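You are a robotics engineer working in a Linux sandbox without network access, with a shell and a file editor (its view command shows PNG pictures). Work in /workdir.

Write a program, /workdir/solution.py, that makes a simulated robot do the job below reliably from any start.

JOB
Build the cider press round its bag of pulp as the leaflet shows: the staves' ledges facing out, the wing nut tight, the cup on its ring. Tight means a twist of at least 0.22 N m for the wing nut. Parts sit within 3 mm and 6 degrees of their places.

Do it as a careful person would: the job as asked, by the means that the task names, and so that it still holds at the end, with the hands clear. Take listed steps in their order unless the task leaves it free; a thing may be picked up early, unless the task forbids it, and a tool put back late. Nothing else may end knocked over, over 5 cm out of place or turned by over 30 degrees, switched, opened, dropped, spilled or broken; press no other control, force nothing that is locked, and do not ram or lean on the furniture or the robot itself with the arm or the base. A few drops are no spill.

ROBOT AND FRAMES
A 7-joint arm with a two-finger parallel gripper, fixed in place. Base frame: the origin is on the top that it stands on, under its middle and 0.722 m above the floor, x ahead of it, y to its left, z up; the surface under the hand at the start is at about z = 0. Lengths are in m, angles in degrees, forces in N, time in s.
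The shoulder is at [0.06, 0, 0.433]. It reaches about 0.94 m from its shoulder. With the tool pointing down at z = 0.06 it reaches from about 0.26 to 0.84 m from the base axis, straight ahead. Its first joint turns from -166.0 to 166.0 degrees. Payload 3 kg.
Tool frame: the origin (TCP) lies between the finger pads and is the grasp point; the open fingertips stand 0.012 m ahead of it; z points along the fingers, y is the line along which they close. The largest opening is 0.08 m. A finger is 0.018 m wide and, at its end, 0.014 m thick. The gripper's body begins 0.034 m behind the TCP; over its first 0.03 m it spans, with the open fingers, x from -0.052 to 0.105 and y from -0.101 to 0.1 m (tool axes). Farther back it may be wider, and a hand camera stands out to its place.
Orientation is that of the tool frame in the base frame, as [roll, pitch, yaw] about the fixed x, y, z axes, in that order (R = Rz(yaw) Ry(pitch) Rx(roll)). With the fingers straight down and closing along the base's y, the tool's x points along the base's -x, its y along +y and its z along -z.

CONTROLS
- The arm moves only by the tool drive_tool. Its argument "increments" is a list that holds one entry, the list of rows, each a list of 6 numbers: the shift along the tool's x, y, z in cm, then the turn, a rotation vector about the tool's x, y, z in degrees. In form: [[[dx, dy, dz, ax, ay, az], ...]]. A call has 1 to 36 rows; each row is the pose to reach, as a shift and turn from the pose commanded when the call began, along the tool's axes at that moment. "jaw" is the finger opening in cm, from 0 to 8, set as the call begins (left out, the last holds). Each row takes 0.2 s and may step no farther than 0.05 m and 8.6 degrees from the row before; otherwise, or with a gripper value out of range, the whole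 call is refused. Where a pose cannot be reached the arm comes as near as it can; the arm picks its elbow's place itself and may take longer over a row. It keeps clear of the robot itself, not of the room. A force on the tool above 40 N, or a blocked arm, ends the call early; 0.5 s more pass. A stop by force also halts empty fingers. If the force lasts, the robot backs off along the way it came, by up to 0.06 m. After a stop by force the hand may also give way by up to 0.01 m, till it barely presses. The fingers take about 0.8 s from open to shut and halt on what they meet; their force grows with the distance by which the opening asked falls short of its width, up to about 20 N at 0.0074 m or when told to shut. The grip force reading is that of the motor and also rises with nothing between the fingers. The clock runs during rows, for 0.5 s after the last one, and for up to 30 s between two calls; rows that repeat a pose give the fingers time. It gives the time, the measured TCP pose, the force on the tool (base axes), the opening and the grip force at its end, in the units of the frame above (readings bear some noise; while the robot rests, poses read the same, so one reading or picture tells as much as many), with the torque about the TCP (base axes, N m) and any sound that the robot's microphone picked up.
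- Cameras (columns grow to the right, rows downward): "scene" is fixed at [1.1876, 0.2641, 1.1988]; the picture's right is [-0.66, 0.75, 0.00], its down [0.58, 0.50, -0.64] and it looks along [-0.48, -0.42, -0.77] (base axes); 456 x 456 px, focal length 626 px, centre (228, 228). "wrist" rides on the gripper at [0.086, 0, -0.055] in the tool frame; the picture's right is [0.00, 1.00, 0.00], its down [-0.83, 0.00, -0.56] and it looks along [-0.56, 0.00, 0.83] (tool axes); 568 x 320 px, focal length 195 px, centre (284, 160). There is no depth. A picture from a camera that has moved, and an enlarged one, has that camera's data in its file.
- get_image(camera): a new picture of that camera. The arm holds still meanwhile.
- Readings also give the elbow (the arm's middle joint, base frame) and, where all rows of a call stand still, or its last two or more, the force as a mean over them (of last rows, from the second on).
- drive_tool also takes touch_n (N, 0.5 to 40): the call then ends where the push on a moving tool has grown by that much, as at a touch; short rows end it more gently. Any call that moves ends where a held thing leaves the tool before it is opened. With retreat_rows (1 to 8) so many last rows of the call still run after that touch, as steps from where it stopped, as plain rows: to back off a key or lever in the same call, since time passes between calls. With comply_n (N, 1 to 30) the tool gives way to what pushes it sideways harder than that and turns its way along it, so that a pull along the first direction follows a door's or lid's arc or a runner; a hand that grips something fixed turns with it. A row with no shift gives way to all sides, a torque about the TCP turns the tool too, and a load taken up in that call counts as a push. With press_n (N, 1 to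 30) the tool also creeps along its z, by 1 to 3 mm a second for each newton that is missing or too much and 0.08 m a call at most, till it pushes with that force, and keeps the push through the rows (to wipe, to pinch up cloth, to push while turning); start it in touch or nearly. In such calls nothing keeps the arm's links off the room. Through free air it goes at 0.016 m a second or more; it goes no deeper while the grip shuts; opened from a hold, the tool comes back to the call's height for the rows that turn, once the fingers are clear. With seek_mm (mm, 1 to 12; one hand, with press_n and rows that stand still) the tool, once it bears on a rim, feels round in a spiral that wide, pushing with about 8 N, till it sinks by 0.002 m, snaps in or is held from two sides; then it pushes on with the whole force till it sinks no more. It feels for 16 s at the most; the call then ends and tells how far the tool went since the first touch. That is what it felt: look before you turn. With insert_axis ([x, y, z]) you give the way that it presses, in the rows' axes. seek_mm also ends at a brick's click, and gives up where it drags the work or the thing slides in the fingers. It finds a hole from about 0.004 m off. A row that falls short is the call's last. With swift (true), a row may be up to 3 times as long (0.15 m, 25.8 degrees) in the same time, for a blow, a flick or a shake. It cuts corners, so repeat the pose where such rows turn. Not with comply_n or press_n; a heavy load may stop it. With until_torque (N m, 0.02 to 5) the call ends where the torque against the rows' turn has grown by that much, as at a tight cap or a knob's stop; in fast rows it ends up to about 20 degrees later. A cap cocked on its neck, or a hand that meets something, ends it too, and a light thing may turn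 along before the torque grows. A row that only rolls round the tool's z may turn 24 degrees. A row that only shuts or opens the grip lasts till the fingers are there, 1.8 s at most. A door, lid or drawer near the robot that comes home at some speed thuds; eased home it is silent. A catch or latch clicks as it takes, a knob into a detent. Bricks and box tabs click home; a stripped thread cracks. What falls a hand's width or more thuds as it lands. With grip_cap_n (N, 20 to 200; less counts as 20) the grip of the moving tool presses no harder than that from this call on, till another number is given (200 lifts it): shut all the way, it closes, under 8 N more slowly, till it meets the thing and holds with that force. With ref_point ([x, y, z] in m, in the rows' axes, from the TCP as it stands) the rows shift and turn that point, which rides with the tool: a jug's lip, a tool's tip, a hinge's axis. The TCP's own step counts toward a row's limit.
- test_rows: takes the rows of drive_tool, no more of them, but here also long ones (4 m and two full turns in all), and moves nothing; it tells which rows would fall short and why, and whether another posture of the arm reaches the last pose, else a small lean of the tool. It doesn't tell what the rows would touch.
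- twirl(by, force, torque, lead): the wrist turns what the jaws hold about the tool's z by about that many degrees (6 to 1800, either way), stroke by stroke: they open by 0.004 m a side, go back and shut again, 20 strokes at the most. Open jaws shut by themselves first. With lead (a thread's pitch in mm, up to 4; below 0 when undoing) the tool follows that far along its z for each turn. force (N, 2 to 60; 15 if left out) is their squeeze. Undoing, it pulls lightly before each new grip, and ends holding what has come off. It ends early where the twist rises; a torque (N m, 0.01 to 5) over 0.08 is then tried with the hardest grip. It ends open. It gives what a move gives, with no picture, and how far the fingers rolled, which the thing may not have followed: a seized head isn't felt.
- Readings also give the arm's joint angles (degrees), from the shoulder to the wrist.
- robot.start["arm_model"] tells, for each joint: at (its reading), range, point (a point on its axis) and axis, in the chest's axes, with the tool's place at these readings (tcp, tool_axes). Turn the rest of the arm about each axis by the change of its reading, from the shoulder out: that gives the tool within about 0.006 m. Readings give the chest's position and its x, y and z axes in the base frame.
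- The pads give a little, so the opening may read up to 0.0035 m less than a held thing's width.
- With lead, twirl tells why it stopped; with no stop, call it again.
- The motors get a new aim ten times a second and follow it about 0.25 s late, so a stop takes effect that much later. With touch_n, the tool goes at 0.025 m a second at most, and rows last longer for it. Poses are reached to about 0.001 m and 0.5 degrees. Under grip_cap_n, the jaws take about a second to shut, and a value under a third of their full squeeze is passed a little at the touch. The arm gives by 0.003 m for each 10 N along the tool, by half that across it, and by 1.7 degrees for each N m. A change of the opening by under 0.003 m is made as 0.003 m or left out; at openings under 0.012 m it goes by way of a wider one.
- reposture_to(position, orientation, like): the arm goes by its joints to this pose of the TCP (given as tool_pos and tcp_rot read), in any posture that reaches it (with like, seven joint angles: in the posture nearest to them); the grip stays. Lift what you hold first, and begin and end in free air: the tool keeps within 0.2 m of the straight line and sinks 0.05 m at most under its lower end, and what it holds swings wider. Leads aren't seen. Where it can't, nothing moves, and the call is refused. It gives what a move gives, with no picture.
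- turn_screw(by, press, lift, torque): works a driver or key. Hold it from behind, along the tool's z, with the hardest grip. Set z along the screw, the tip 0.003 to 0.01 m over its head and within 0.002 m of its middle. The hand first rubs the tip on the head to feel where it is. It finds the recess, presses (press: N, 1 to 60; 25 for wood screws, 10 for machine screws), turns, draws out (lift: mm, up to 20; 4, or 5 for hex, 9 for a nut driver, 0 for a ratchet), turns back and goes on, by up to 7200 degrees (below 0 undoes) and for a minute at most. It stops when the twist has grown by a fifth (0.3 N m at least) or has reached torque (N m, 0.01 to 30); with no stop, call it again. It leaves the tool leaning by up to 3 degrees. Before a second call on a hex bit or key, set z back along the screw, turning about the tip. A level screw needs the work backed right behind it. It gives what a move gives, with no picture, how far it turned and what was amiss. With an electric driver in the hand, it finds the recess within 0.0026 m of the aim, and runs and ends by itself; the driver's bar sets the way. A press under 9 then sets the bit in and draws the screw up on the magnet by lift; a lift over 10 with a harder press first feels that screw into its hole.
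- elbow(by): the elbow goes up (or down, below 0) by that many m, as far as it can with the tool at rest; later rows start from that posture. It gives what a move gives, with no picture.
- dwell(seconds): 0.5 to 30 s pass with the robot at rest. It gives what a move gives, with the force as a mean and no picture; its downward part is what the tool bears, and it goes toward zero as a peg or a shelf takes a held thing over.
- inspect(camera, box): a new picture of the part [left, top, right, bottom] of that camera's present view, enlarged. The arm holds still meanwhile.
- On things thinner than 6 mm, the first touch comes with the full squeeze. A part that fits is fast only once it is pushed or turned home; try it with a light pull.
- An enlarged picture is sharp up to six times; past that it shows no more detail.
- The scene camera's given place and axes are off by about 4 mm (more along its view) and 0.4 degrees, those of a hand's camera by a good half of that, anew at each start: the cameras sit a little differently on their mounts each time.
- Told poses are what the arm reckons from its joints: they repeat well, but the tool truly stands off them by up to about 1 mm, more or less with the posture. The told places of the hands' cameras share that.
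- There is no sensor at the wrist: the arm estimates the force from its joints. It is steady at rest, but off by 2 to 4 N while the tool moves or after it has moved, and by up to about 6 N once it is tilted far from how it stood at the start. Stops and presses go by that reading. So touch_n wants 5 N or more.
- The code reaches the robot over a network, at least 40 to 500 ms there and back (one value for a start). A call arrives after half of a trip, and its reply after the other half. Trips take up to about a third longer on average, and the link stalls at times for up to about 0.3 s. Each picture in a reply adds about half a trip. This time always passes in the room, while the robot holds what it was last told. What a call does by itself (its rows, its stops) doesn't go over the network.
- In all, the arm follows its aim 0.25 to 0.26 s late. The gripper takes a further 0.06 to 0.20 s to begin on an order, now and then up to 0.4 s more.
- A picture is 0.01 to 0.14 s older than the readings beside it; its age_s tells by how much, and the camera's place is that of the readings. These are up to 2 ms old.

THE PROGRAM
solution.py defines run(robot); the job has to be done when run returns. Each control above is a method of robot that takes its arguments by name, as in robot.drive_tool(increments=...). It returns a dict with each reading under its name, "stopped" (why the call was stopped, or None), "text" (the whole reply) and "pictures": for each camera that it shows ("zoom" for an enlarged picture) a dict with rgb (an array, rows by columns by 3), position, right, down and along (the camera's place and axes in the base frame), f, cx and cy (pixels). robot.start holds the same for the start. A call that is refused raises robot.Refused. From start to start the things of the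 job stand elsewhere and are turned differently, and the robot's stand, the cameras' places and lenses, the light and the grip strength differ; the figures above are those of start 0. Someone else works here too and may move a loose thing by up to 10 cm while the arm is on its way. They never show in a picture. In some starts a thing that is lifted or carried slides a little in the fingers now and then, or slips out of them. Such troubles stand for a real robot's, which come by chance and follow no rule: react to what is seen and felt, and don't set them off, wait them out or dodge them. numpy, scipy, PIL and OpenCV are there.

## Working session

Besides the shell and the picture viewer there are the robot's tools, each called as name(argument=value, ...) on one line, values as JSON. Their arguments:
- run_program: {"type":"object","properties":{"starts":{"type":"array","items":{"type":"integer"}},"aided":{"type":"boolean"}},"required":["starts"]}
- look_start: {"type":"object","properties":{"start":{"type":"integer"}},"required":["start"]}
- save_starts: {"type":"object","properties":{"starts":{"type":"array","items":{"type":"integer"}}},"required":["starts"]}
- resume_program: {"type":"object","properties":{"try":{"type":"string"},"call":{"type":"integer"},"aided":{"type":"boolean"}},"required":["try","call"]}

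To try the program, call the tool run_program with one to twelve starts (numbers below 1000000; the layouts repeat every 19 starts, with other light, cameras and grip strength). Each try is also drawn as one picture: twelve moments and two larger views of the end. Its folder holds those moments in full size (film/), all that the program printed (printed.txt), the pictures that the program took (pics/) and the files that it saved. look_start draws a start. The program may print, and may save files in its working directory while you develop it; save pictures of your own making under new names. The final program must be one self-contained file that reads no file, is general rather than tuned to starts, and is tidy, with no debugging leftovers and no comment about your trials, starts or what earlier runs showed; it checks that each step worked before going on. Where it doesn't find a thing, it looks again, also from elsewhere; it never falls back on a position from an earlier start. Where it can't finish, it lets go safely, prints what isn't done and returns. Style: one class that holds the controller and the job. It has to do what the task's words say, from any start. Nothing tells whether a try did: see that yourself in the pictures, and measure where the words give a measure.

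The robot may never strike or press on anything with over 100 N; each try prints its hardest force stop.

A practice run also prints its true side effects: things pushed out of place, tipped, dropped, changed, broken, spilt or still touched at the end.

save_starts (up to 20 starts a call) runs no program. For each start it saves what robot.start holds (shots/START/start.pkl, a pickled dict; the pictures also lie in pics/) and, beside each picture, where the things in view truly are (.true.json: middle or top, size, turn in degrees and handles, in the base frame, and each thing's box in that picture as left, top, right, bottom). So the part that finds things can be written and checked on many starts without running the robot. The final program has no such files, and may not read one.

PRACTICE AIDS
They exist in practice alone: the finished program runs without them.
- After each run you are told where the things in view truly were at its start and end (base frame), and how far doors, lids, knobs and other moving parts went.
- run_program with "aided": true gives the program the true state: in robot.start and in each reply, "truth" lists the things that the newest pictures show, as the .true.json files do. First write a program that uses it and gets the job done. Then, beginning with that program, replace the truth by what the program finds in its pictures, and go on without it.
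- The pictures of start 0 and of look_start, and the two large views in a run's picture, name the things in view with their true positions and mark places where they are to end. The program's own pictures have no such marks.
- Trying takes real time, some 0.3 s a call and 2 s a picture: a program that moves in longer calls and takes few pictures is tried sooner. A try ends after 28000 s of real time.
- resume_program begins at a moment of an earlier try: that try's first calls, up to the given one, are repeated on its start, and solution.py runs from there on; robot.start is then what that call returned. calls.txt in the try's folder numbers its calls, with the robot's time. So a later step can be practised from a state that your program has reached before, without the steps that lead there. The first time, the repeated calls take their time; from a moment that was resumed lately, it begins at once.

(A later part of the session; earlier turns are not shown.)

run_program(starts=[2], aided=true)

```text
start 2: the program ran to its end; ended at 3 s after 6 calls; force stops 0; side effects: none; picture: runs/002_start2/film.png
truly, at the start (base frame, m): press stand middle [0.152, 0.377, 0.118], turned 159.0 degrees; stave middle [0.137, 0.699, 0.062], turned -136.0 degrees; stave middle [0.331, 0.771, 0.062], turned 49.0 degrees; stave middle [0.268, 0.782, 0.062], turned 2.0 degrees; stave middle [0.201, 0.775, 0.062], turned 0.0 degrees; stave middle [0.201, 0.648, 0.062], turned -74.0 degrees; stave middle [0.39, 0.529, 0.062], turned -136.0 degrees; stave middle [0.391, 0.426, 0.062], turned 139.0 degrees; stave middle [0.375, 0.473, 0.062], turned 90.0 degrees; hoop middle [0.348, 0.647, 0.017], turned -90.0 degrees; half plate middle [0.188, 0.206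, 0.023], turned -102.0 degrees; half plate middle [0.195, 0.082, 0.023], turned -90.0 degrees; packing block middle [0.355, 0.353, 0.019], turned 77.0 degrees; packing block middle [0.392, 0.156, 0.019], turned 70.0 degrees; iron disc middle [0.294, -0.092, 0.015], turned 28.0 degrees; enamel cup middle [0.307, 0.184, 0.027], turned -108.0 degrees
truly, at the end (base frame, m): press stand middle [0.152, 0.377, 0.118], turned 159.0 degrees; stave middle [0.137, 0.699, 0.062], turned -136.0 degrees; stave middle [0.331, 0.771, 0.062], turned 49.0 degrees; stave middle [0.268, 0.782, 0.062], turned 2.0 degrees; stave middle [0.201, 0.775, 0.062], turned 0.0 degrees; stave middle [0.201, 0.648, 0.062], turned -74.0 degrees; stave middle [0.39, 0.529, 0.062], turned -136.0 degrees; stave middle [0.391, 0.426, 0.062], turned 139.0 degrees; stave middle [0.375, 0.473, 0.062], turned 90.0 degrees; hoop middle [0.348, 0.647, 0.017], turned -90.0 degrees; half plate middle [0.188, 0.206, 0.023], turned -102.0 degrees; half plate middle [0.195, 0.082, 0.023], turned -90.0 degrees; packing block middle [0.355, 0.353, 0.019], turned 77.0 degrees; packing block middle [0.392, 0.156, 0.019], turned 70.0 degrees; iron disc middle [0.294, -0.092, 0.015], turned 28.0 degrees; enamel cup middle [0.307, 0.184, 0.027], turned -108.0 degrees
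3, 0.105], 'yaw': -136.0, 'tilt': 0, 'foot_top_z': [0.009, 0.114]}, {'name': 'stave', 'centre': [0.331, 0.771, 0.062], 'size': [0.032, 0.013, 0.105], 'yaw': 49.0, 'tilt': 0, 'foot_top_z': [0.009, 0.114]}, {'name': 'stave', 'centre': [0.268, 0.782, 0.062], 'size': [0.032, 0.013, 0.105], 'yaw': 2.0, 'tilt': 0, 'foot_top_z': [0.009, 0.114]}, {'name': 'stave', 'centre': [0.201, 0.775, 0.062], 'size': [0.032, 0.013, 0.105], 'yaw': 0.0, 'tilt': 0, 'foot_top_z': [0.009, 0.114]}, {'name': 'stave', 'centre': [0.201, 0.648, 0.062], 'size': [0.032, 0.013, 0.105], 'yaw': -74.0, 'tilt': 0, 'foot_top_z': [0.009, 0.114]}, {'name': 'stave', 'centre': [0.39, 0.529, 0.062], 'size': [0.032, 0.013, 0.105], 'yaw': -136.0, 'tilt': 0, 'foot_top_z': [0.009, 0.114]}, {'name': 'stave', 'centre': [0.391, 0.426, 0.062], 'size': [0.032, 0.013, 0.105], 'yaw': 139.0, 'tilt': 0, 'foot_top_z': [0.009, 0.114]}, {'name': 'stave', 'centre': [0.375, 0.473, 0.062], 'size': [0.032, 0.013, 0.105], 'yaw': 90.0, 'tilt': 0, 'foot_top_z': [0.009, 0.114]}, {'name': 'hoop', 'centre': [0.348, 0.647, 0.017], 'size': [0.18, 0.137, 0.016], 'yaw': -90.0, 'tilt': 0, 'foot_top_z': [0.009, 0.025]}, {'name': 'half plate', 'centre': [0.188, 0.206, 0.023], 'size': [0.044, 0.102, 0.028], 'yaw': -102.0, 'tilt': 0, 'foot_top_z': [0.009, 0.037]}, {'name': 'half plate', 'centre': [0.195, 0.082, 0.023], 'size': [0.044, 0.102, 0.028], 'yaw': -90.0, 'tilt': 0, 'foot_top_z': [0.009, 0.037]}, {'name': 'packing block', 'centre': [0.355, 0.353, 0.019], 'size': [0.086, 0.02, 0.02], 'yaw': 77.0, 'tilt': 0, 'foot_top_z': [0.009, 0.029]}, {'name': 'packing block', 'centre': [0.392, 0.156, 0.019], 'size': [0.086, 0.02, 0.02], 'yaw': 70.0, 'tilt': 0, 'foot_top_z': [0.009, 0.029]}, {'name': 'iron disc', 'centre': [0.294, -0.092, 0.015], 'size':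 [0.056, 0.053, 0.012], 'yaw': 28.0, 'tilt': 0, 'foot_top_z': [0.009, 0.021]}, {'name': 'enamel cup', 'centre': [0.307, 0.184, 0.027], 'size': [0.052, 0.051, 0.036], 'yaw': -108.0, 'tilt': 0, 'foot_top_z': [0.009, 0.045]}]
2.53 times; it has an f, cx and cy of its own
{'position': array([-0.148 ,  1.0886,  0.7199]), 'right': array([-0.8729, -0.4878,  0.    ]), 'down': array([-0.3066,  0.5486, -0.7778]), 'along': array([ 0.3794, -0.679 , -0.6285]), 'f': 1251.4, 'cx': 400.3, 'cy': 488.9, 'age_s': 0.112, 'rgb': (456, 456, 3)}
dict_keys(['stopped', 'text', '2.53 times; it has an f, cx and cy of its own', 'truth', 'pictures'])
(456, 456, 3)
(456, 456, 3)
(456, 456, 3)
(456, 456, 3)
(456, 456, 3)
```

```bash
cd /workdir && ls -R runs/002_start2 | head -40; cat > /tmp/mont.py <<'E'
import sys
from PIL import Image
out=sys.argv[1]; cols=int(sys.argv[2]); sc=float(sys.argv[3])
ims=[Image.open(f).convert('RGB') for f in sys.argv[4:]]
ims=[i.resize((int(i.width*sc),int(i.height*sc)),Image.LANCZOS) for i in ims]
w=max(i.width for i in ims);h=max(i.height for i in ims)
W=Image.new('RGB',(w*cols,h*((len(ims)+cols-1)//cols)))
for k,i in enumerate(ims): W.paste(i,((k%cols)*w,(k//cols)*h))
W.save(out)
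E
mkdir -p tools; cp /tmp/mont.py tools/; python3 tools/mont.py /tmp/a.png 3 1.2 runs/002_start2/pics/*zoom*.png
```

```text
runs/002_start2:
calls.txt
film
film.png
pics
printed.txt
solution.py

runs/002_start2/film:
00_0s.png
01_0s.png
02_0s.png
03_0s.png
04_0s.png
05_0s.png
06_3s.png
07_3s.png
08_3s.png
09_3s.png
10_3s.png
11_3s.png

runs/002_start2/pics:
000_scene.json
000_scene.png
000_wrist.json
000_wrist.png
001_zoom.json
001_zoom.png
002_zoom.json
002_zoom.png
003_zoom.json
003_zoom.png
004_zoom.json
004_zoom.png
005_zoom.json
005_zoom.png
006_zoom.json
006_zoom.png
```

View /tmp/a.png

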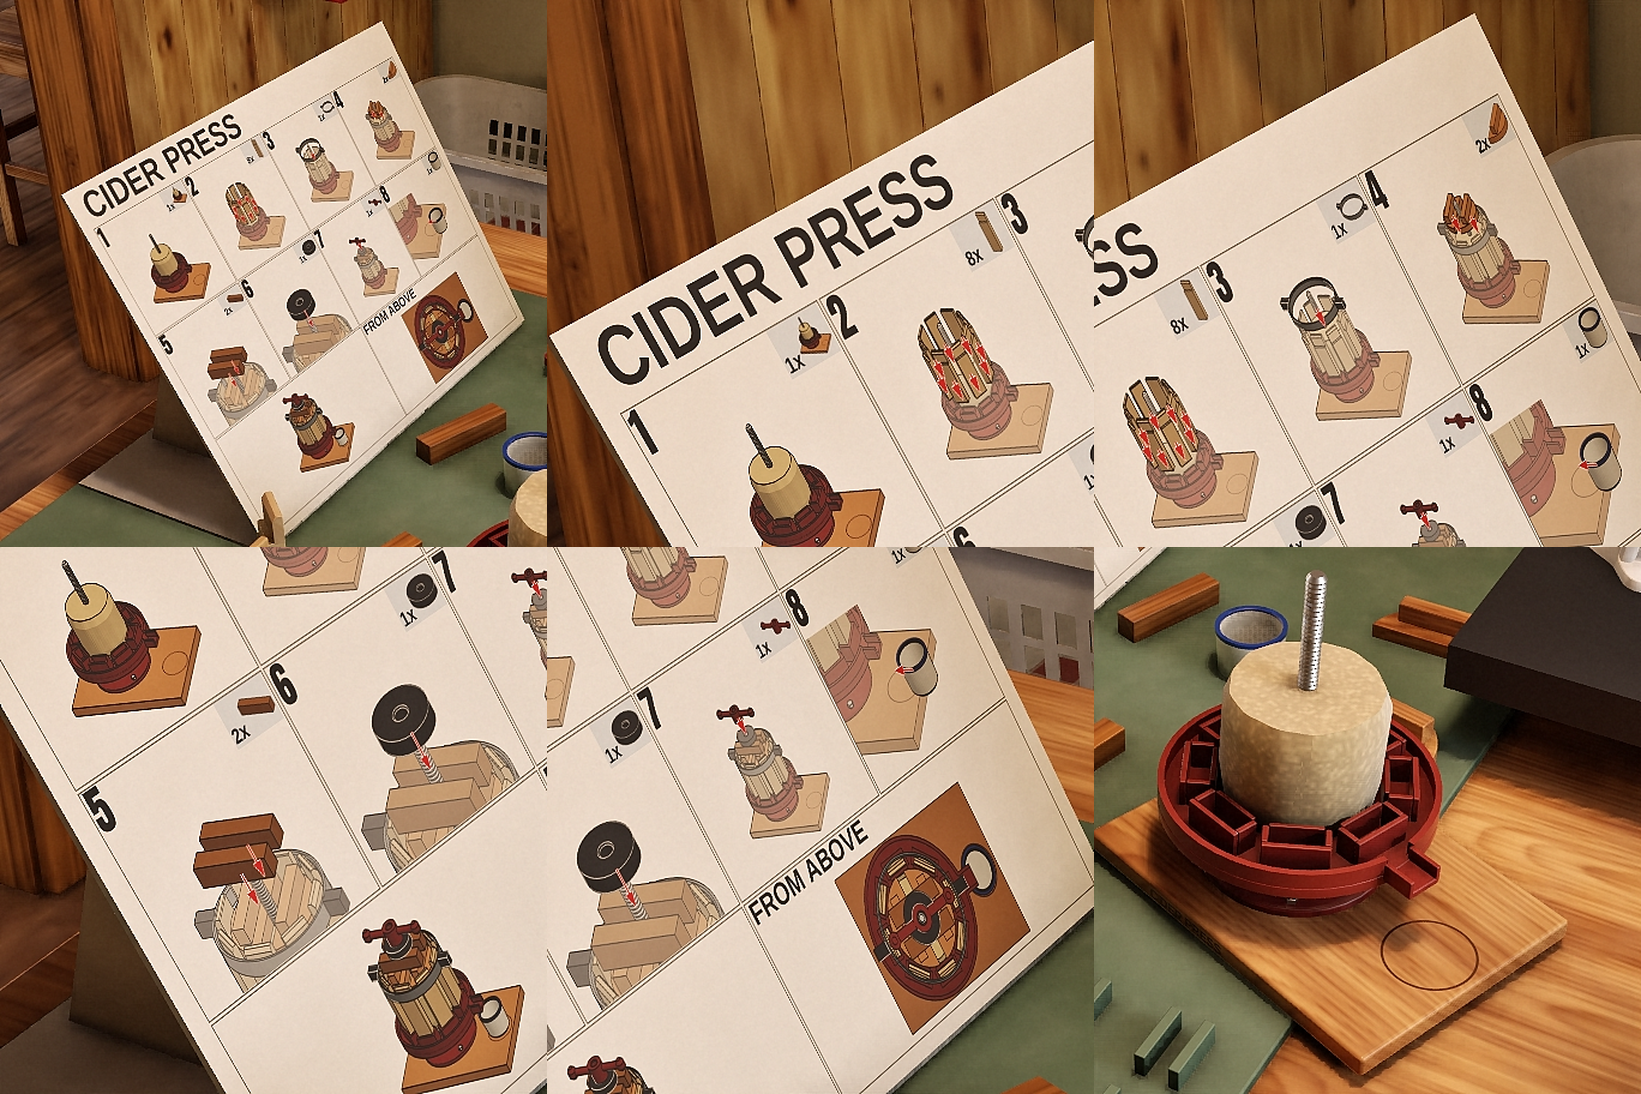

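```bash
mkdir -p /workdir/dev && cd /workdir && cat > dev/base.py <<'E'
import numpy as np, cv2, json, time, pickle
from scipy.spatial.transform import Rotation as Rot
def rpy2R(r): return Rot.from_euler('xyz',r,degrees=True).as_matrix()
def R2rpy(R): return Rot.from_matrix(R).as_euler('xyz',degrees=True)
def rv(v): return Rot.from_rotvec(np.asarray(v,float),degrees=True).as_matrix()
def Rz(a): return rv([0,0,a])
def Ry(a): return rv([0,a,0])
def Rx(a): return rv([a,0,0])
def unit(v): v=np.asarray(v,float); return v/np.linalg.norm(v)
DOWN=np.diag([-1.,1,-1])
CAMP=np.array([0.086,0,-0.055])
CAMR=np.array([[0,1,0],[-0.8271,0,-0.562],[-0.562,0,0.8271]]).T
class Cam:
    def __init__(s,p):
        s.rgb=p.get('rgb'); s.c=np.array(p['position'],float); s.R=np.array([p['right'],p['down'],p['along']],float)
        s.f,s.cx,s.cy=p['f'],p['cx'],p['cy']
    def proj(s,P):
        q=(np.asarray(P,float)-s.c)@s.R.T
        return np.stack([s.cx+s.f*q[...,0]/q[...,2],s.cy+s.f*q[...,1]/q[...,2]],-1)
    def ray(s,uv):
        uv=np.asarray(uv,float)
        d=np.stack([(uv[...,0]-s.cx)/s.f,(uv[...,1]-s.cy)/s.f,np.ones(uv.shape[:-1])],-1)
        return d@s.R
    def hit(s,uv,z):
        d=s.ray(uv); return s.c+d*((z-s.c[2])/d[...,2])[...,None]
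def loadcam(png):
    p=json.load(open(png[:-4]+'.json')); p['rgb']=cv2.imread(png)[...,::-1].copy(); return Cam(p)
class Arm:
    def __init__(s,robot):
        s.r=robot; s.last=robot.start; s.sync()
    def sync(s):
        s.p=np.array(s.last['tool_pos']); s.R=rpy2R(s.last['tcp_rot'])
    def rows(s,poses):
        out=[]
        for p,R in poses:
            out.append([float(x) for x in np.r_[100*s.R.T@(p-s.p),Rot.from_matrix(s.R.T@R).as_rotvec(degrees=True)]])
        return out
    def path(s,p,R,step=0.045,ang=8,p0=None,R0=None):
        p0=s.p if p0 is None else p0; R0=s.R if R0 is None else R0
        w=Rot.from_matrix(R0.T@R).as_rotvec(degrees=True)
        n=max(1,int(np.ceil(max(np.linalg.norm(p-p0)/step,np.linalg.norm(w)/ang))))
        return [(p0+(p-p0)*k/n,R0@rv(w*k/n)) for k in range(1,n+1)]
    def move(s,p,R=None,step=0.045,ang=8,hold=0,**kw):
        p=np.array(p,float); R=s.R if R is None else R
        P=s.path(p,R,step,ang); P+=[P[-1]]*hold
        while P:
            c,P=P[:36],P[36:]
            t=time.time()
            s.last=s.r.drive_tool(increments=[s.rows(c)],**kw)
            s.p,s.R=c[-1]
            if s.last['stopped']:
                s.sync(); print('STOP',s.last['stopped']); break
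        e=np.array(s.last['tool_pos'])-p
        if np.linalg.norm(e)>0.003: print('short',e.round(4),s.last['text'][:300].replace('\n','|')); s.sync()
        return s.last
    def repost(s,p,R,like=None):
        kw={} if like is None else {'like':[float(x) for x in like]}
        s.last=s.r.reposture_to(position=[float(x) for x in p],orientation=[float(x) for x in R2rpy(R)],**kw); s.sync(); return s.last
    def campose(s,eye,at,right):
        a=unit(np.array(at,float)-eye); r=unit(np.array(right,float)-a*np.dot(right,a)); C=np.array([r,np.cross(a,r),a]).T
        R=Rot.from_matrix(C@CAMR.T).as_matrix(); return np.array(eye)-R@CAMP,R
    def pic(s): return Cam(s.r.get_image(camera='wrist')['pictures']['wrist'])
    def zoom(s,box,camera='wrist'): return Cam(s.r.inspect(camera=camera,box=[int(round(b)) for b in box])['pictures']['zoom'])
E
python3 - <<'E'
import sys; sys.path.insert(0,'/workdir/dev')
from base import *
c=loadcam('/workdir/shots/0/pics/000_scene.png')
print(c.hit(np.array([[377,357],[553,217],[287,298],[35,478],[307,730]])*456/800,0.009).round(3))
print(c.hit(np.array([[675,335],[790,225],[800,382]])*456/800,0.1).round(3))
c2=loadcam('/workdir/shots/0/pics/000_wrist.png')
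E
```

```text
[[ 0.399 -0.468  0.009]
 [-0.021 -0.456  0.009]
 [ 0.398 -0.653  0.009]
 [ 0.86  -0.666  0.009]
 [ 0.873 -0.149  0.009]]
[[ 0.16  -0.131  0.1  ]
 [-0.148 -0.122  0.1  ]
 [ 0.125  0.039  0.1  ]]
```

look_start(start=16)

```text
time: 0.0
tool_pos: [0.183, 0.3755, 0.3661]
tcp_rot: [179.9, 0.0, 179.8]
ft_force: [0.0, 0.0, 0.0]
ft_torque: [0.0, 0.0, 0.0]
width: 0.08
grip_force: 0.0
joint angles: [70.4, -21.7, 1.5, 151.7, 0.8, 49.9, 71.4]
elbow: [0.0451, -0.0371, 0.757]
chest position: [0.0002, 0.0001, 0.433]
chest axes: [[1.0, -0.0004, 0.0], [0.0004, 1.0, 0.0], [0.0, 0.0, 1.0]]
pictures: runs/003_start16/pics/000_scene.png, runs/003_start16/pics/000_wrist.png
```

View /workdir/runs/003_start16/pics/000_scene.png

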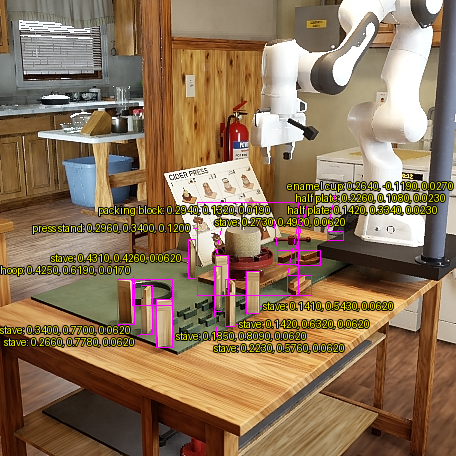

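```bash
cd /workdir && cat > solution.py <<'E'
import sys,os
sys.path.insert(0,'/workdir/dev')
from base import *
def run(robot):
    print(os.getcwd())
    a=Arm(robot)
    t=time.time()
    r=a.move([0.25,-0.3,0.40]); print(time.time()-t, r['text'], r.keys(), r['pictures'].keys())
    p,R=a.campose([0.19,-0.27,0.30],[0.19,-0.52,0.15],[-1,0,0])
    print(p,R2rpy(R))
    print(robot.test_rows(increments=[a.rows([(p,R)])])['text'])
    t=time.time()
    r=a.move(p,R); print(time.time()-t, r['text'])
    t=time.time()
    a.pic(); print(time.time()-t)
    for y in (40,120,200):
        for x in (130,284):
            t=time.time()
            c=a.zoom([x,y,x+160,y+90]); print(time.time()-t,c.rgb.shape,c.f)
E
```

```text
(no output)
```

run_program(starts=[0])

```text
start 0: the program ran to its end; ended at 9 s after 10 calls; force stops 0; side effects: none; picture: runs/004_start0/film.png
truly, at the start (base frame, m): press stand middle [0.391, -0.297, 0.12], turned 179.0 degrees; stave middle [0.863, -0.202, 0.062], turned -141.0 degrees; stave middle [0.489, -0.188, 0.062], turned 172.0 degrees; stave middle [0.526, -0.436, 0.062], turned 2.0 degrees; stave middle [0.622, -0.452, 0.062], turned -120.0 degrees; stave middle [0.596, -0.068, 0.007], turned 180.0 degrees; stave middle [0.751, -0.128, 0.053], turned -167.0 degrees; stave middle [0.709, -0.386, 0.062], turned 76.0 degrees; stave middle [0.537, -0.07, 0.007], turned -28.0 degrees; hoop middle [0.816, -0.361, 0.017], turned 86.0 degrees; half plate middle [0.2, -0.204, 0.023], turned 179.0 degrees; half plate middle [0.118, -0.203, 0.023], turned 179.0 degrees; packing block middle [-0.005, -0.281, 0.019], turned -7.0 degrees; packing block middle [0.142, -0.363, 0.019], turned 113.0 degrees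; iron disc middle [0.03, -0.181, 0.015], turned 179.0 degrees; enamel cup middle [0.327, -0.141, 0.027], turned -73.0 degrees
truly, at the end (base frame, m): press stand middle [0.391, -0.297, 0.12], turned 179.0 degrees; stave middle [0.863, -0.202, 0.062], turned -141.0 degrees; stave middle [0.489, -0.188, 0.062], turned 172.0 degrees; stave middle [0.526, -0.436, 0.062], turned 2.0 degrees; stave middle [0.622, -0.452, 0.062], turned -120.0 degrees; stave middle [0.596, -0.068, 0.007], turned 180.0 degrees; stave middle [0.751, -0.128, 0.053], turned -167.0 degrees; stave middle [0.709, -0.386, 0.062], turned 76.0 degrees; stave middle [0.537, -0.07, 0.007], turned -28.0 degrees; hoop middle [0.816, -0.361, 0.017], turned 86.0 degrees; half plate middle [0.2, -0.204, 0.023], turned 179.0 degrees; half plate middle [0.118, -0.203, 0.023], turned 179.0 degrees; packing block middle [0.142, -0.363, 0.019], turned 113.0 degrees; enamel cup middle [0.327, -0.141, 0.027], turned -73.0 degrees; cider press leaflet middle [0.189, -0.548, 0.142], turned 179.0 degrees; green work board middle [0.391, -0.392, 0.013], turned 179.0 degrees
/workdir/runs/004_start0
0.8547451496124268 time: 1.2
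tool_pos: [0.2501, -0.2993, 0.3997]
tcp_rot: [-179.8, 0.1, -179.9]
ft_force: [2.2, 1.1, -1.1]
ft_torque: [0.03, 0.35, -0.24]
width: 0.08
grip_force: 0.0
joint angles: [-59.0, -32.9, 1.4, 155.4, 0.9, 57.3, -58.4]
elbow: [0.0089, 0.0889, 0.743]
joints allow a turn about the tool's z of: [230.0, -200.0]
chest position: [-0.0, 0.0001, 0.4332]
chest axes: [[1.0, 0.0, 0.0], [0.0, 1.0, 0.0], [0.0, 0.0, 1.0]] dict_keys(['stopped', 'text', 'time', 'tool_pos', 'tcp_rot', 'ft_force', 'ft_torque', 'width', 'grip_force', 'joint angles', 'elbow', "joints allow a turn about the tool's z of", 'chest position', 'chest axes', 'pictures']) dict_keys([])
[ 0.19       -0.32976064  0.21723729] [ 6.36110936e-15 -8.67683334e+01  9.00000000e+01]
every row is in reach
3.450441837310791 time: 6.7
tool_pos: [0.1899, -0.3295, 0.2169]
tcp_rot: [1.0, -86.9, 89.2]
ft_force: [1.1, 1.9, 1.3]
ft_torque: [0.35, 0.41, -0.53]
width: 0.08
grip_force: 0.0
joint angles: [-8.8, 28.4, -22.8, 168.6, -120.0, 91.4, 18.3]
elbow: [0.2699, -0.0649, 0.6751]
joints allow a turn about the tool's z of: [100.0, -150.0]
chest position: [-0.0, 0.0001, 0.4332]
chest axes: [[1.0, 0.0, 0.0], [0.0, 1.0, 0.0], [0.0, 0.0, 1.0]]
0.9530181884765625
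0.8154125213623047 (320, 568, 3) 690.7
0.794304609298706 (320, 568, 3) 690.7
0.548795223236084 (320, 568, 3) 690.7
0.5207679271697998 (320, 568, 3) 690.7
0.4619629383087158 (320, 568, 3) 690.7
0.5878443717956543 (320, 568, 3) 690.7
```

```bash
cd /workdir && python3 tools/mont.py /tmp/a.png 2 1.4 runs/004_start0/pics/*zoom*.png
```

```text
(no output)
```

View /tmp/a.png

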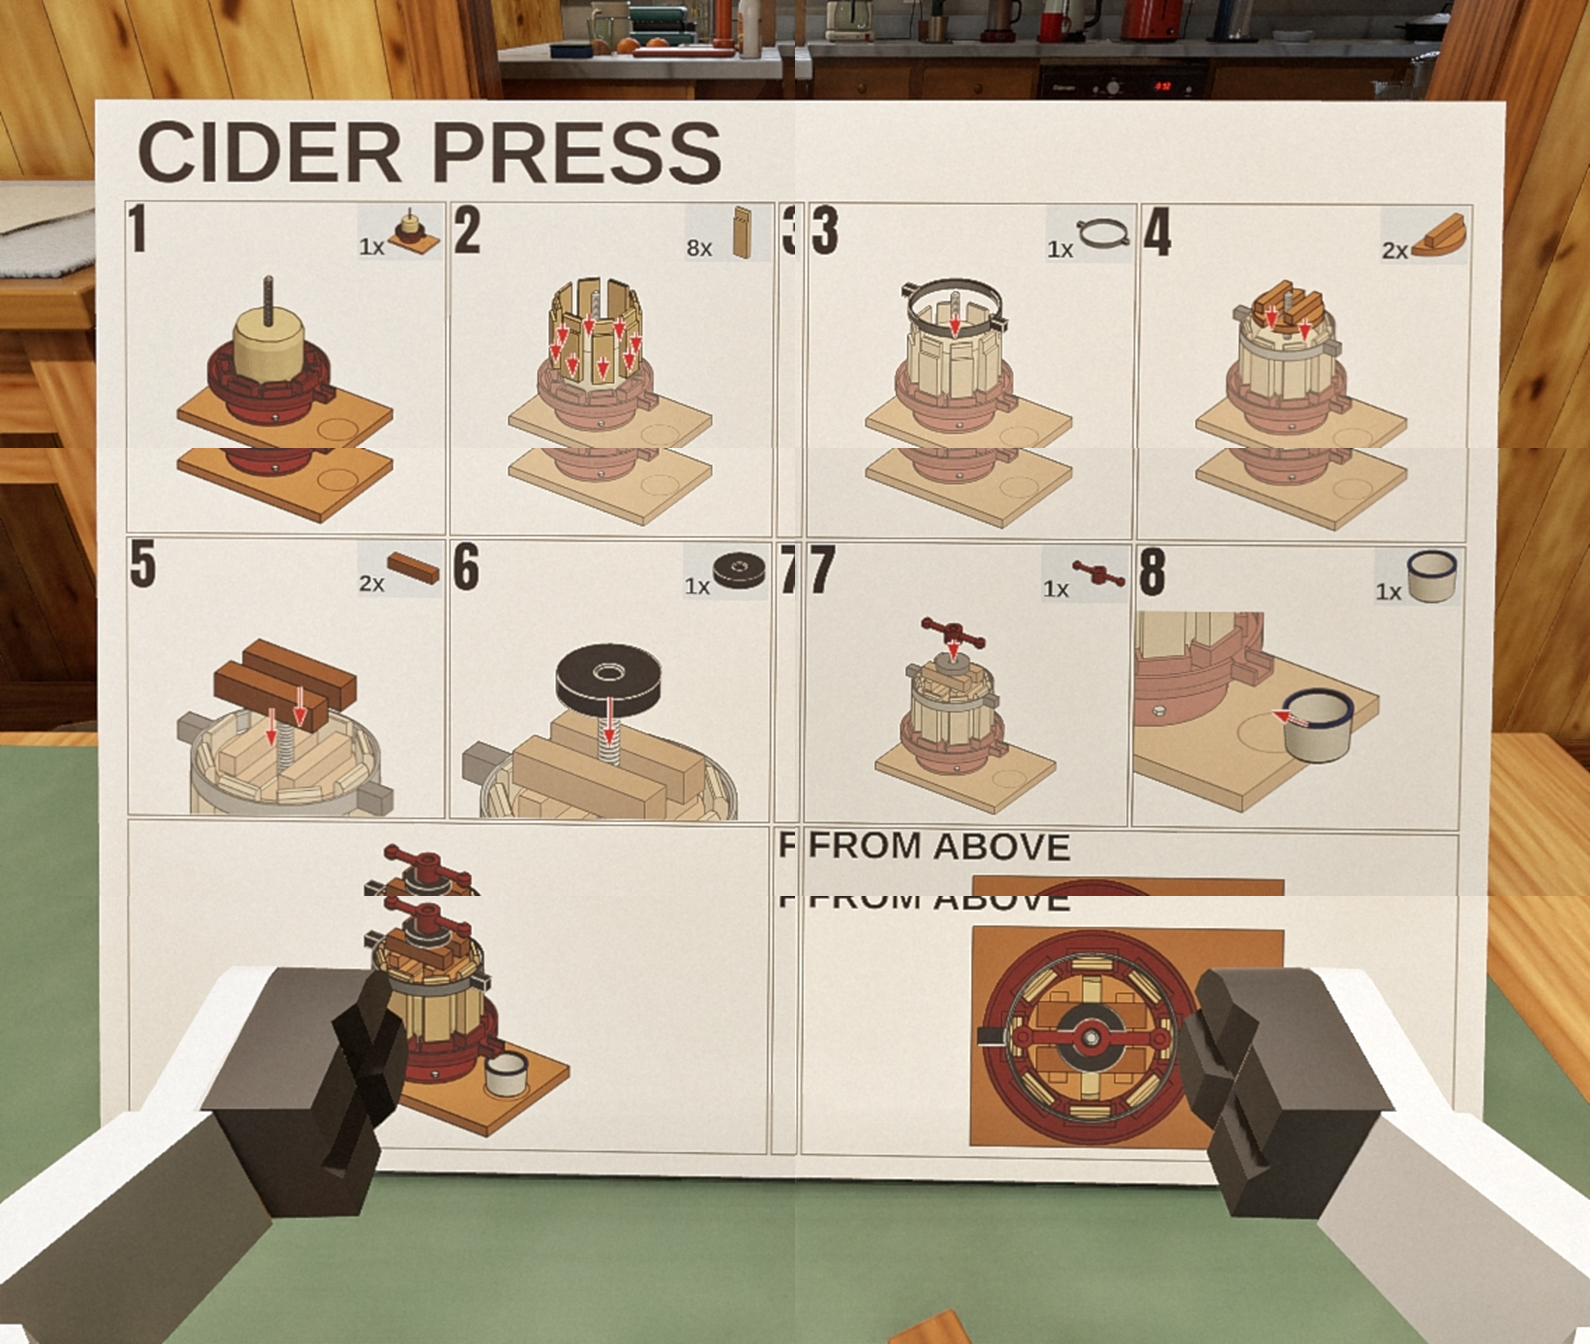

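```bash
cd /workdir && cat > solution.py <<'E'
import sys,os
sys.path.insert(0,'/workdir/dev')
from base import *
def zat(a,P,size,name):
    c=a.cam
    uv=c.proj(P); d=(np.array(P)-c.c)@c.R[2]; h=max(size*c.f/d/2,160/6); w=h*568/320
    z=a.zoom([uv[0]-w,uv[1]-h,uv[0]+w,uv[1]+h]); pickle.dump(z,open(name+'.pkl','wb')); cv2.imwrite(name+'.png',z.rgb[...,::-1])
def run(robot):
    a=Arm(robot)
    r=a.move([0.25,-0.3,0.40])
    p,R=a.campose([0.19,-0.27,0.30],[0.19,-0.52,0.15],[-1,0,0])
    r=a.move(p,R)
    c=a.pic()
    T=lambda u,v,row,col: np.array([130+154*col+(u-795*col)/795*160, 40+80*row+(v-448*row)/448*90])
    n=unit([0,0.85,0.53]); p0=np.array([0.19,-0.463,0.009])
    def onleaf(uv):
        d=c.ray(uv); return c.c+d*((p0-c.c)@n)/(d@n)
    above=onleaf(T(1128,1036,2,1)); fin=onleaf(T(450,1010,2,0)); p5=onleaf(T(285,725,1,0)); p6=onleaf(T(600,725,1,0)); p4=onleaf(T(1300,330,0,1)); p3=onleaf(T(960,330,0,1))
    print(above,fin)
    p,R=a.campose([0.15,-0.30,0.24],[0.15,-0.46,0.03],[-1,0,0])
    print(p,R2rpy(R))
    a.move(p,R); a.cam=a.pic()
    zat(a,above,0.075,'above'); zat(a,fin,0.085,'fin'); zat(a,p5,0.06,'p5'); zat(a,p6,0.06,'p6')
    a.move([0.25,-0.3,0.40]); a.move([0.25,-0.3,0.40],DOWN)
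    S=np.array([0.426,-0.298,0.10])
    for k,(eye,right) in enumerate([([0.426,-0.298,0.42],[0,1,0]),([0.26,-0.298,0.30],[0,1,0]),([0.426,-0.10,0.30],[1,0,0])]):
        p,R=a.campose(eye,S,right); print(p,R2rpy(R))
        a.move([a.p[0],a.p[1],0.4]); a.move([p[0],p[1],0.4],R); a.move(p,R); a.cam=a.pic()
        zat(a,S,0.19,'stand%d'%k)
        for j,dd in enumerate([[-.06,0,-.03],[0,.06,-.03],[0,0,0.1],[-0.11,0,-0.06]]): zat(a,S+dd,0.06,'stand%d_%d'%(k,j))
E
```

```text
(no output)
```

run_program(starts=[0], aided=true)

```text
start 0: the program ran to its end; ended at 38 s after 38 calls; force stops 0; side effects: none; picture: runs/005_start0/film.png
truly, at the start (base frame, m): press stand middle [0.391, -0.297, 0.12], turned 179.0 degrees; stave middle [0.863, -0.202, 0.062], turned -141.0 degrees; stave middle [0.489, -0.188, 0.062], turned 172.0 degrees; stave middle [0.526, -0.436, 0.062], turned 2.0 degrees; stave middle [0.622, -0.452, 0.062], turned -120.0 degrees; stave middle [0.596, -0.068, 0.007], turned 180.0 degrees; stave middle [0.751, -0.128, 0.053], turned -167.0 degrees; stave middle [0.709, -0.386, 0.062], turned 76.0 degrees; stave middle [0.537, -0.07, 0.007], turned -28.0 degrees; hoop middle [0.816, -0.361, 0.017], turned 86.0 degrees; half plate middle [0.2, -0.204, 0.023], turned 179.0 degrees; half plate middle [0.118, -0.203, 0.023], turned 179.0 degrees; packing block middle [-0.005, -0.281, 0.019], turned -7.0 degrees; packing block middle [0.142, -0.363, 0.019], turned 113.0 degrees; iron disc middle [0.03, -0.181, 0.015], turned 179.0 degrees; enamel cup middle [0.327, -0.141, 0.027], turned -73.0 degrees
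truly, at the end (base frame, m): press stand middle [0.391, -0.297, 0.12], turned 179.0 degrees; stave middle [0.863, -0.202, 0.062], turned -141.0 degrees; stave middle [0.489, -0.188, 0.062], turned 172.0 degrees; stave middle [0.526, -0.436, 0.062], turned 2.0 degrees; stave middle [0.622, -0.452, 0.062], turned -120.0 degrees; stave middle [0.596, -0.068, 0.007], turned 180.0 degrees; stave middle [0.751, -0.128, 0.053], turned -167.0 degrees; stave middle [0.709, -0.386, 0.062], turned 76.0 degrees; stave middle [0.537, -0.07, 0.007], turned -28.0 degrees; hoop middle [0.816, -0.361, 0.017], turned 86.0 degrees; half plate middle [0.2, -0.204, 0.023], turned 179.0 degrees; half plate middle [0.118, -0.203, 0.023], turned 179.0 degrees; packing block middle [-0.005, -0.281, 0.019], turned -7.0 degrees; packing block middle [0.142, -0.363, 0.019], turned 113.0 degrees; iron disc middle [0.03, -0.181, 0.015], turned 179.0 degrees; enamel cup middle [0.327, -0.141, 0.027], turned -73.0 degrees
[ 0.08243602 -0.48399492  0.0426711 ] [ 0.29332717 -0.48850204  0.04989949]
[ 0.15       -0.32486851  0.14099214] [180.        -71.4993714 -90.       ]
short [-0.0814 -0.0193 -0.2109] time: 11.4|tool_pos: [0.1686, -0.3193, 0.1891]|tcp_rot: [179.8, -72.1, -89.9]|ft_force: [0.2, 2.1, -1.0]|ft_torque: [-0.12, 0.48, -0.25]|width: 0.08|grip_force: 0.1|joint angles: [-26.5, 12.7, -22.6, 173.6, -141.0, 73.1, 7.5]|elbow: [0.1749, -0.093, 0.7241]|out of reach, approached as far as the arm
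[ 0.46622184 -0.298       0.32617461] [180.         -34.19542312 180.        ]
[ 0.35087336 -0.298       0.25349158] [180.           5.49725003 180.        ]
[ 0.426      -0.19459404  0.26162074] [180.          10.51666081  90.        ]
```

```bash
cd /workdir && d=runs/005_start0; python3 tools/mont.py /tmp/a.png 2 1.5 $d/above.png $d/fin.png $d/p5.png $d/p6.png; python3 tools/mont.py /tmp/b.png 3 1 $d/stand?.png $d/stand?_0.png $d/stand?_1.png $d/stand?_2.png; cat $d/printed.txt | tail -5
```

```text
[ 0.15       -0.32486851  0.14099214] [180.        -71.4993714 -90.       ]
short [-0.0814 -0.0193 -0.2109] time: 11.4|tool_pos: [0.1686, -0.3193, 0.1891]|tcp_rot: [179.8, -72.1, -89.9]|ft_force: [0.2, 2.1, -1.0]|ft_torque: [-0.12, 0.48, -0.25]|width: 0.08|grip_force: 0.1|joint angles: [-26.5, 12.7, -22.6, 173.6, -141.0, 73.1, 7.5]|elbow: [0.1749, -0.093, 0.7241]|out of reach, approached as far as the arm
[ 0.46622184 -0.298       0.32617461] [180.         -34.19542312 180.        ]
[ 0.35087336 -0.298       0.25349158] [180.           5.49725003 180.        ]
[ 0.426      -0.19459404  0.26162074] [180.          10.51666081  90.        ]
```

View /tmp/a.png

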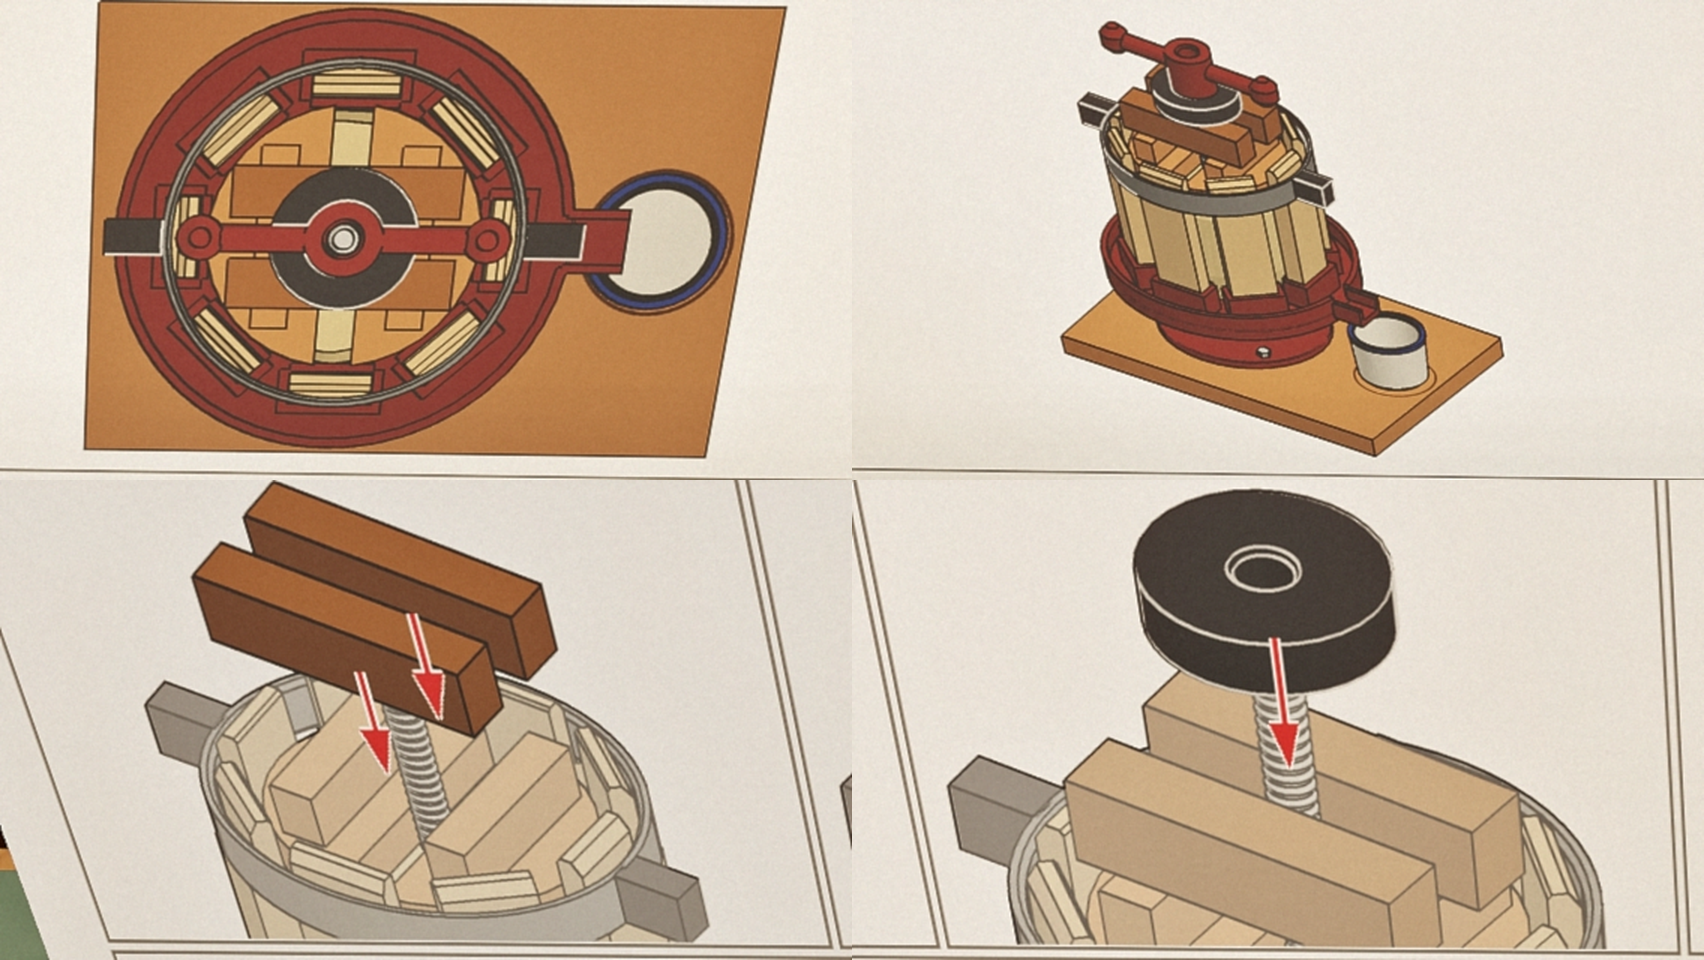

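View /tmp/b.png

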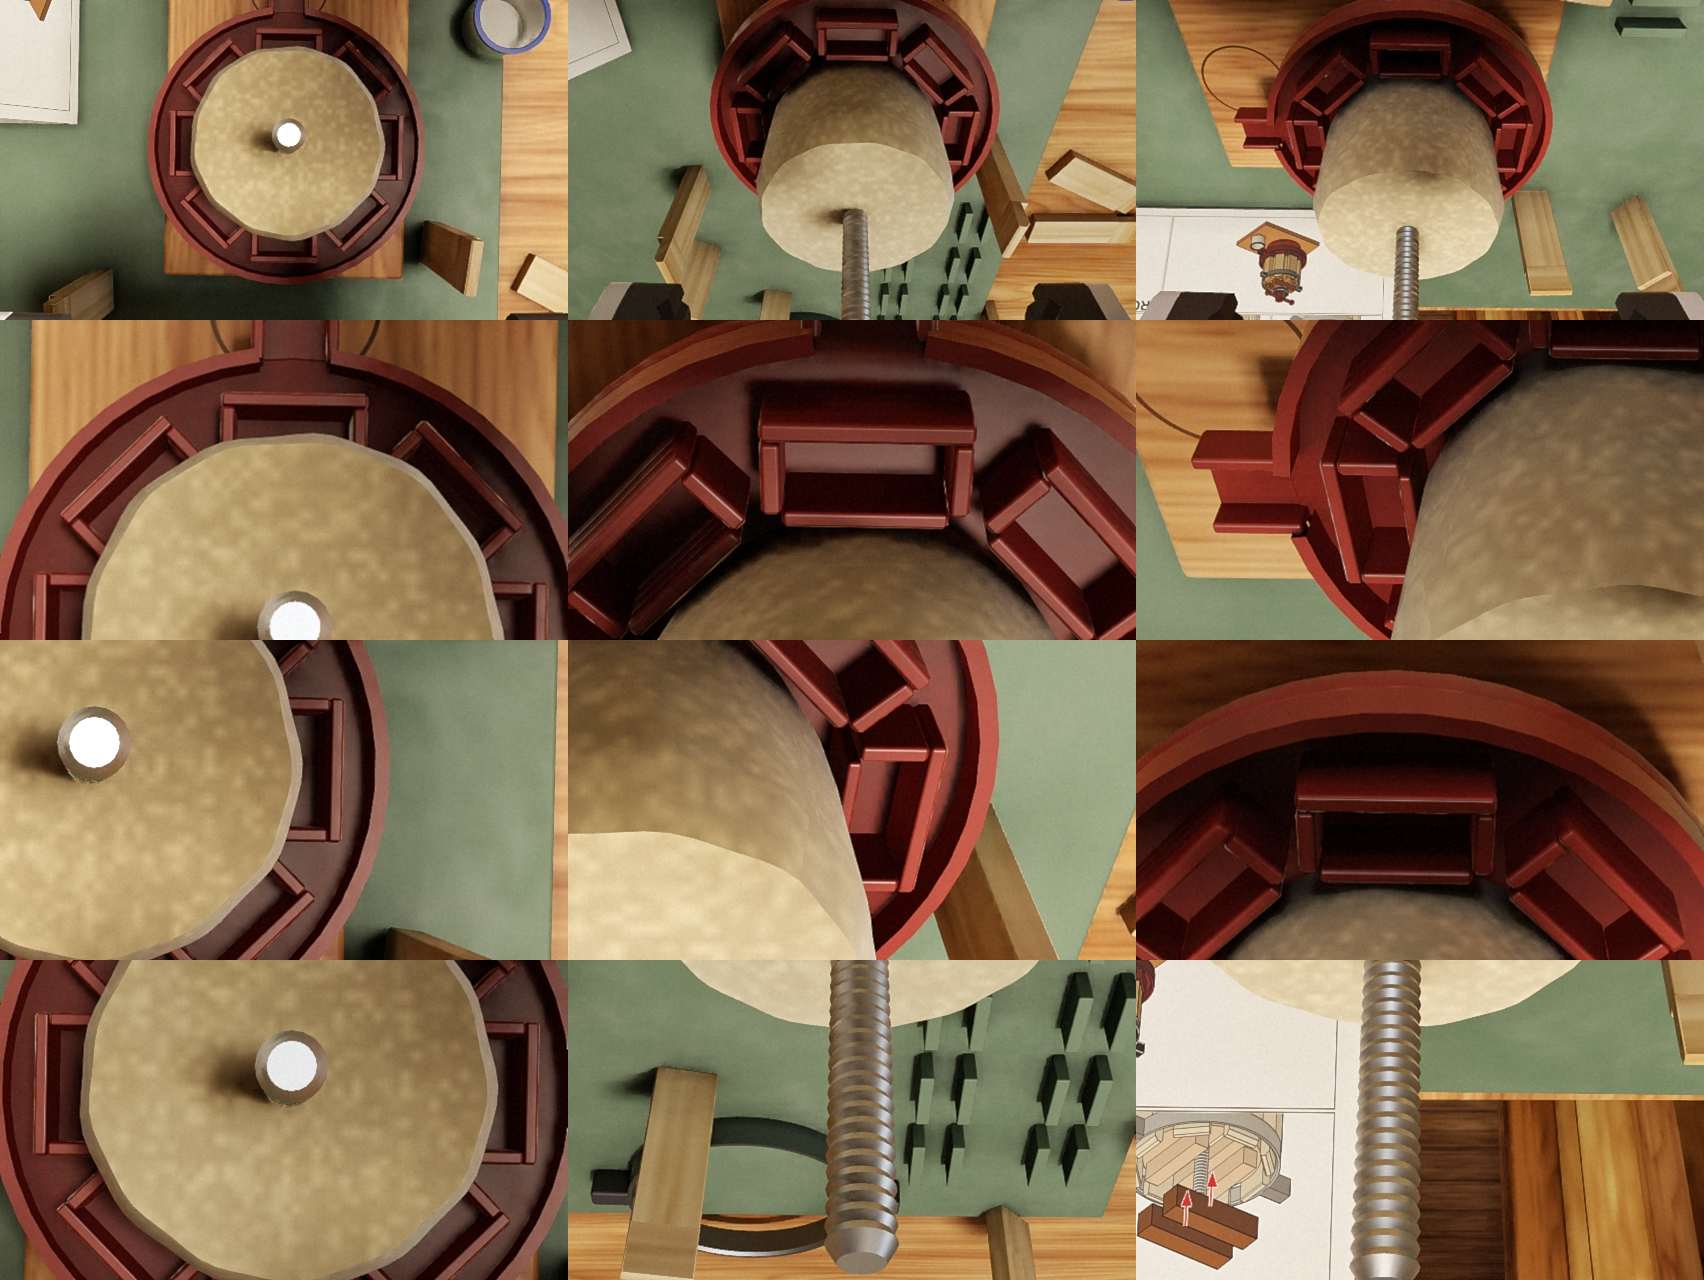

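```bash
cd /workdir && python3 - <<'E'
import cv2,numpy as np
im=cv2.imread('runs/005_start0/above.png')
src=np.array([[99,1.5],[787,7],[706,457],[84,449]],np.float32)/1.5
s=6
dst=np.array([[0,0],[245,0],[245,176],[0,176]],np.float32)*s
H=cv2.getPerspectiveTransform(src,dst)
o=cv2.warpPerspective(im,H,(245*s,176*s),flags=cv2.INTER_CUBIC)
for x in range(-80,160,10):
    cv2.line(o,((88+x)*s,0),((88+x)*s,12),(255,0,0),1); cv2.putText(o,str(x),((88+x)*s-10,28),0,0.4,(255,0,0))
cv2.imwrite('/tmp/a.png',o)
E
```

```text
(no output)
```

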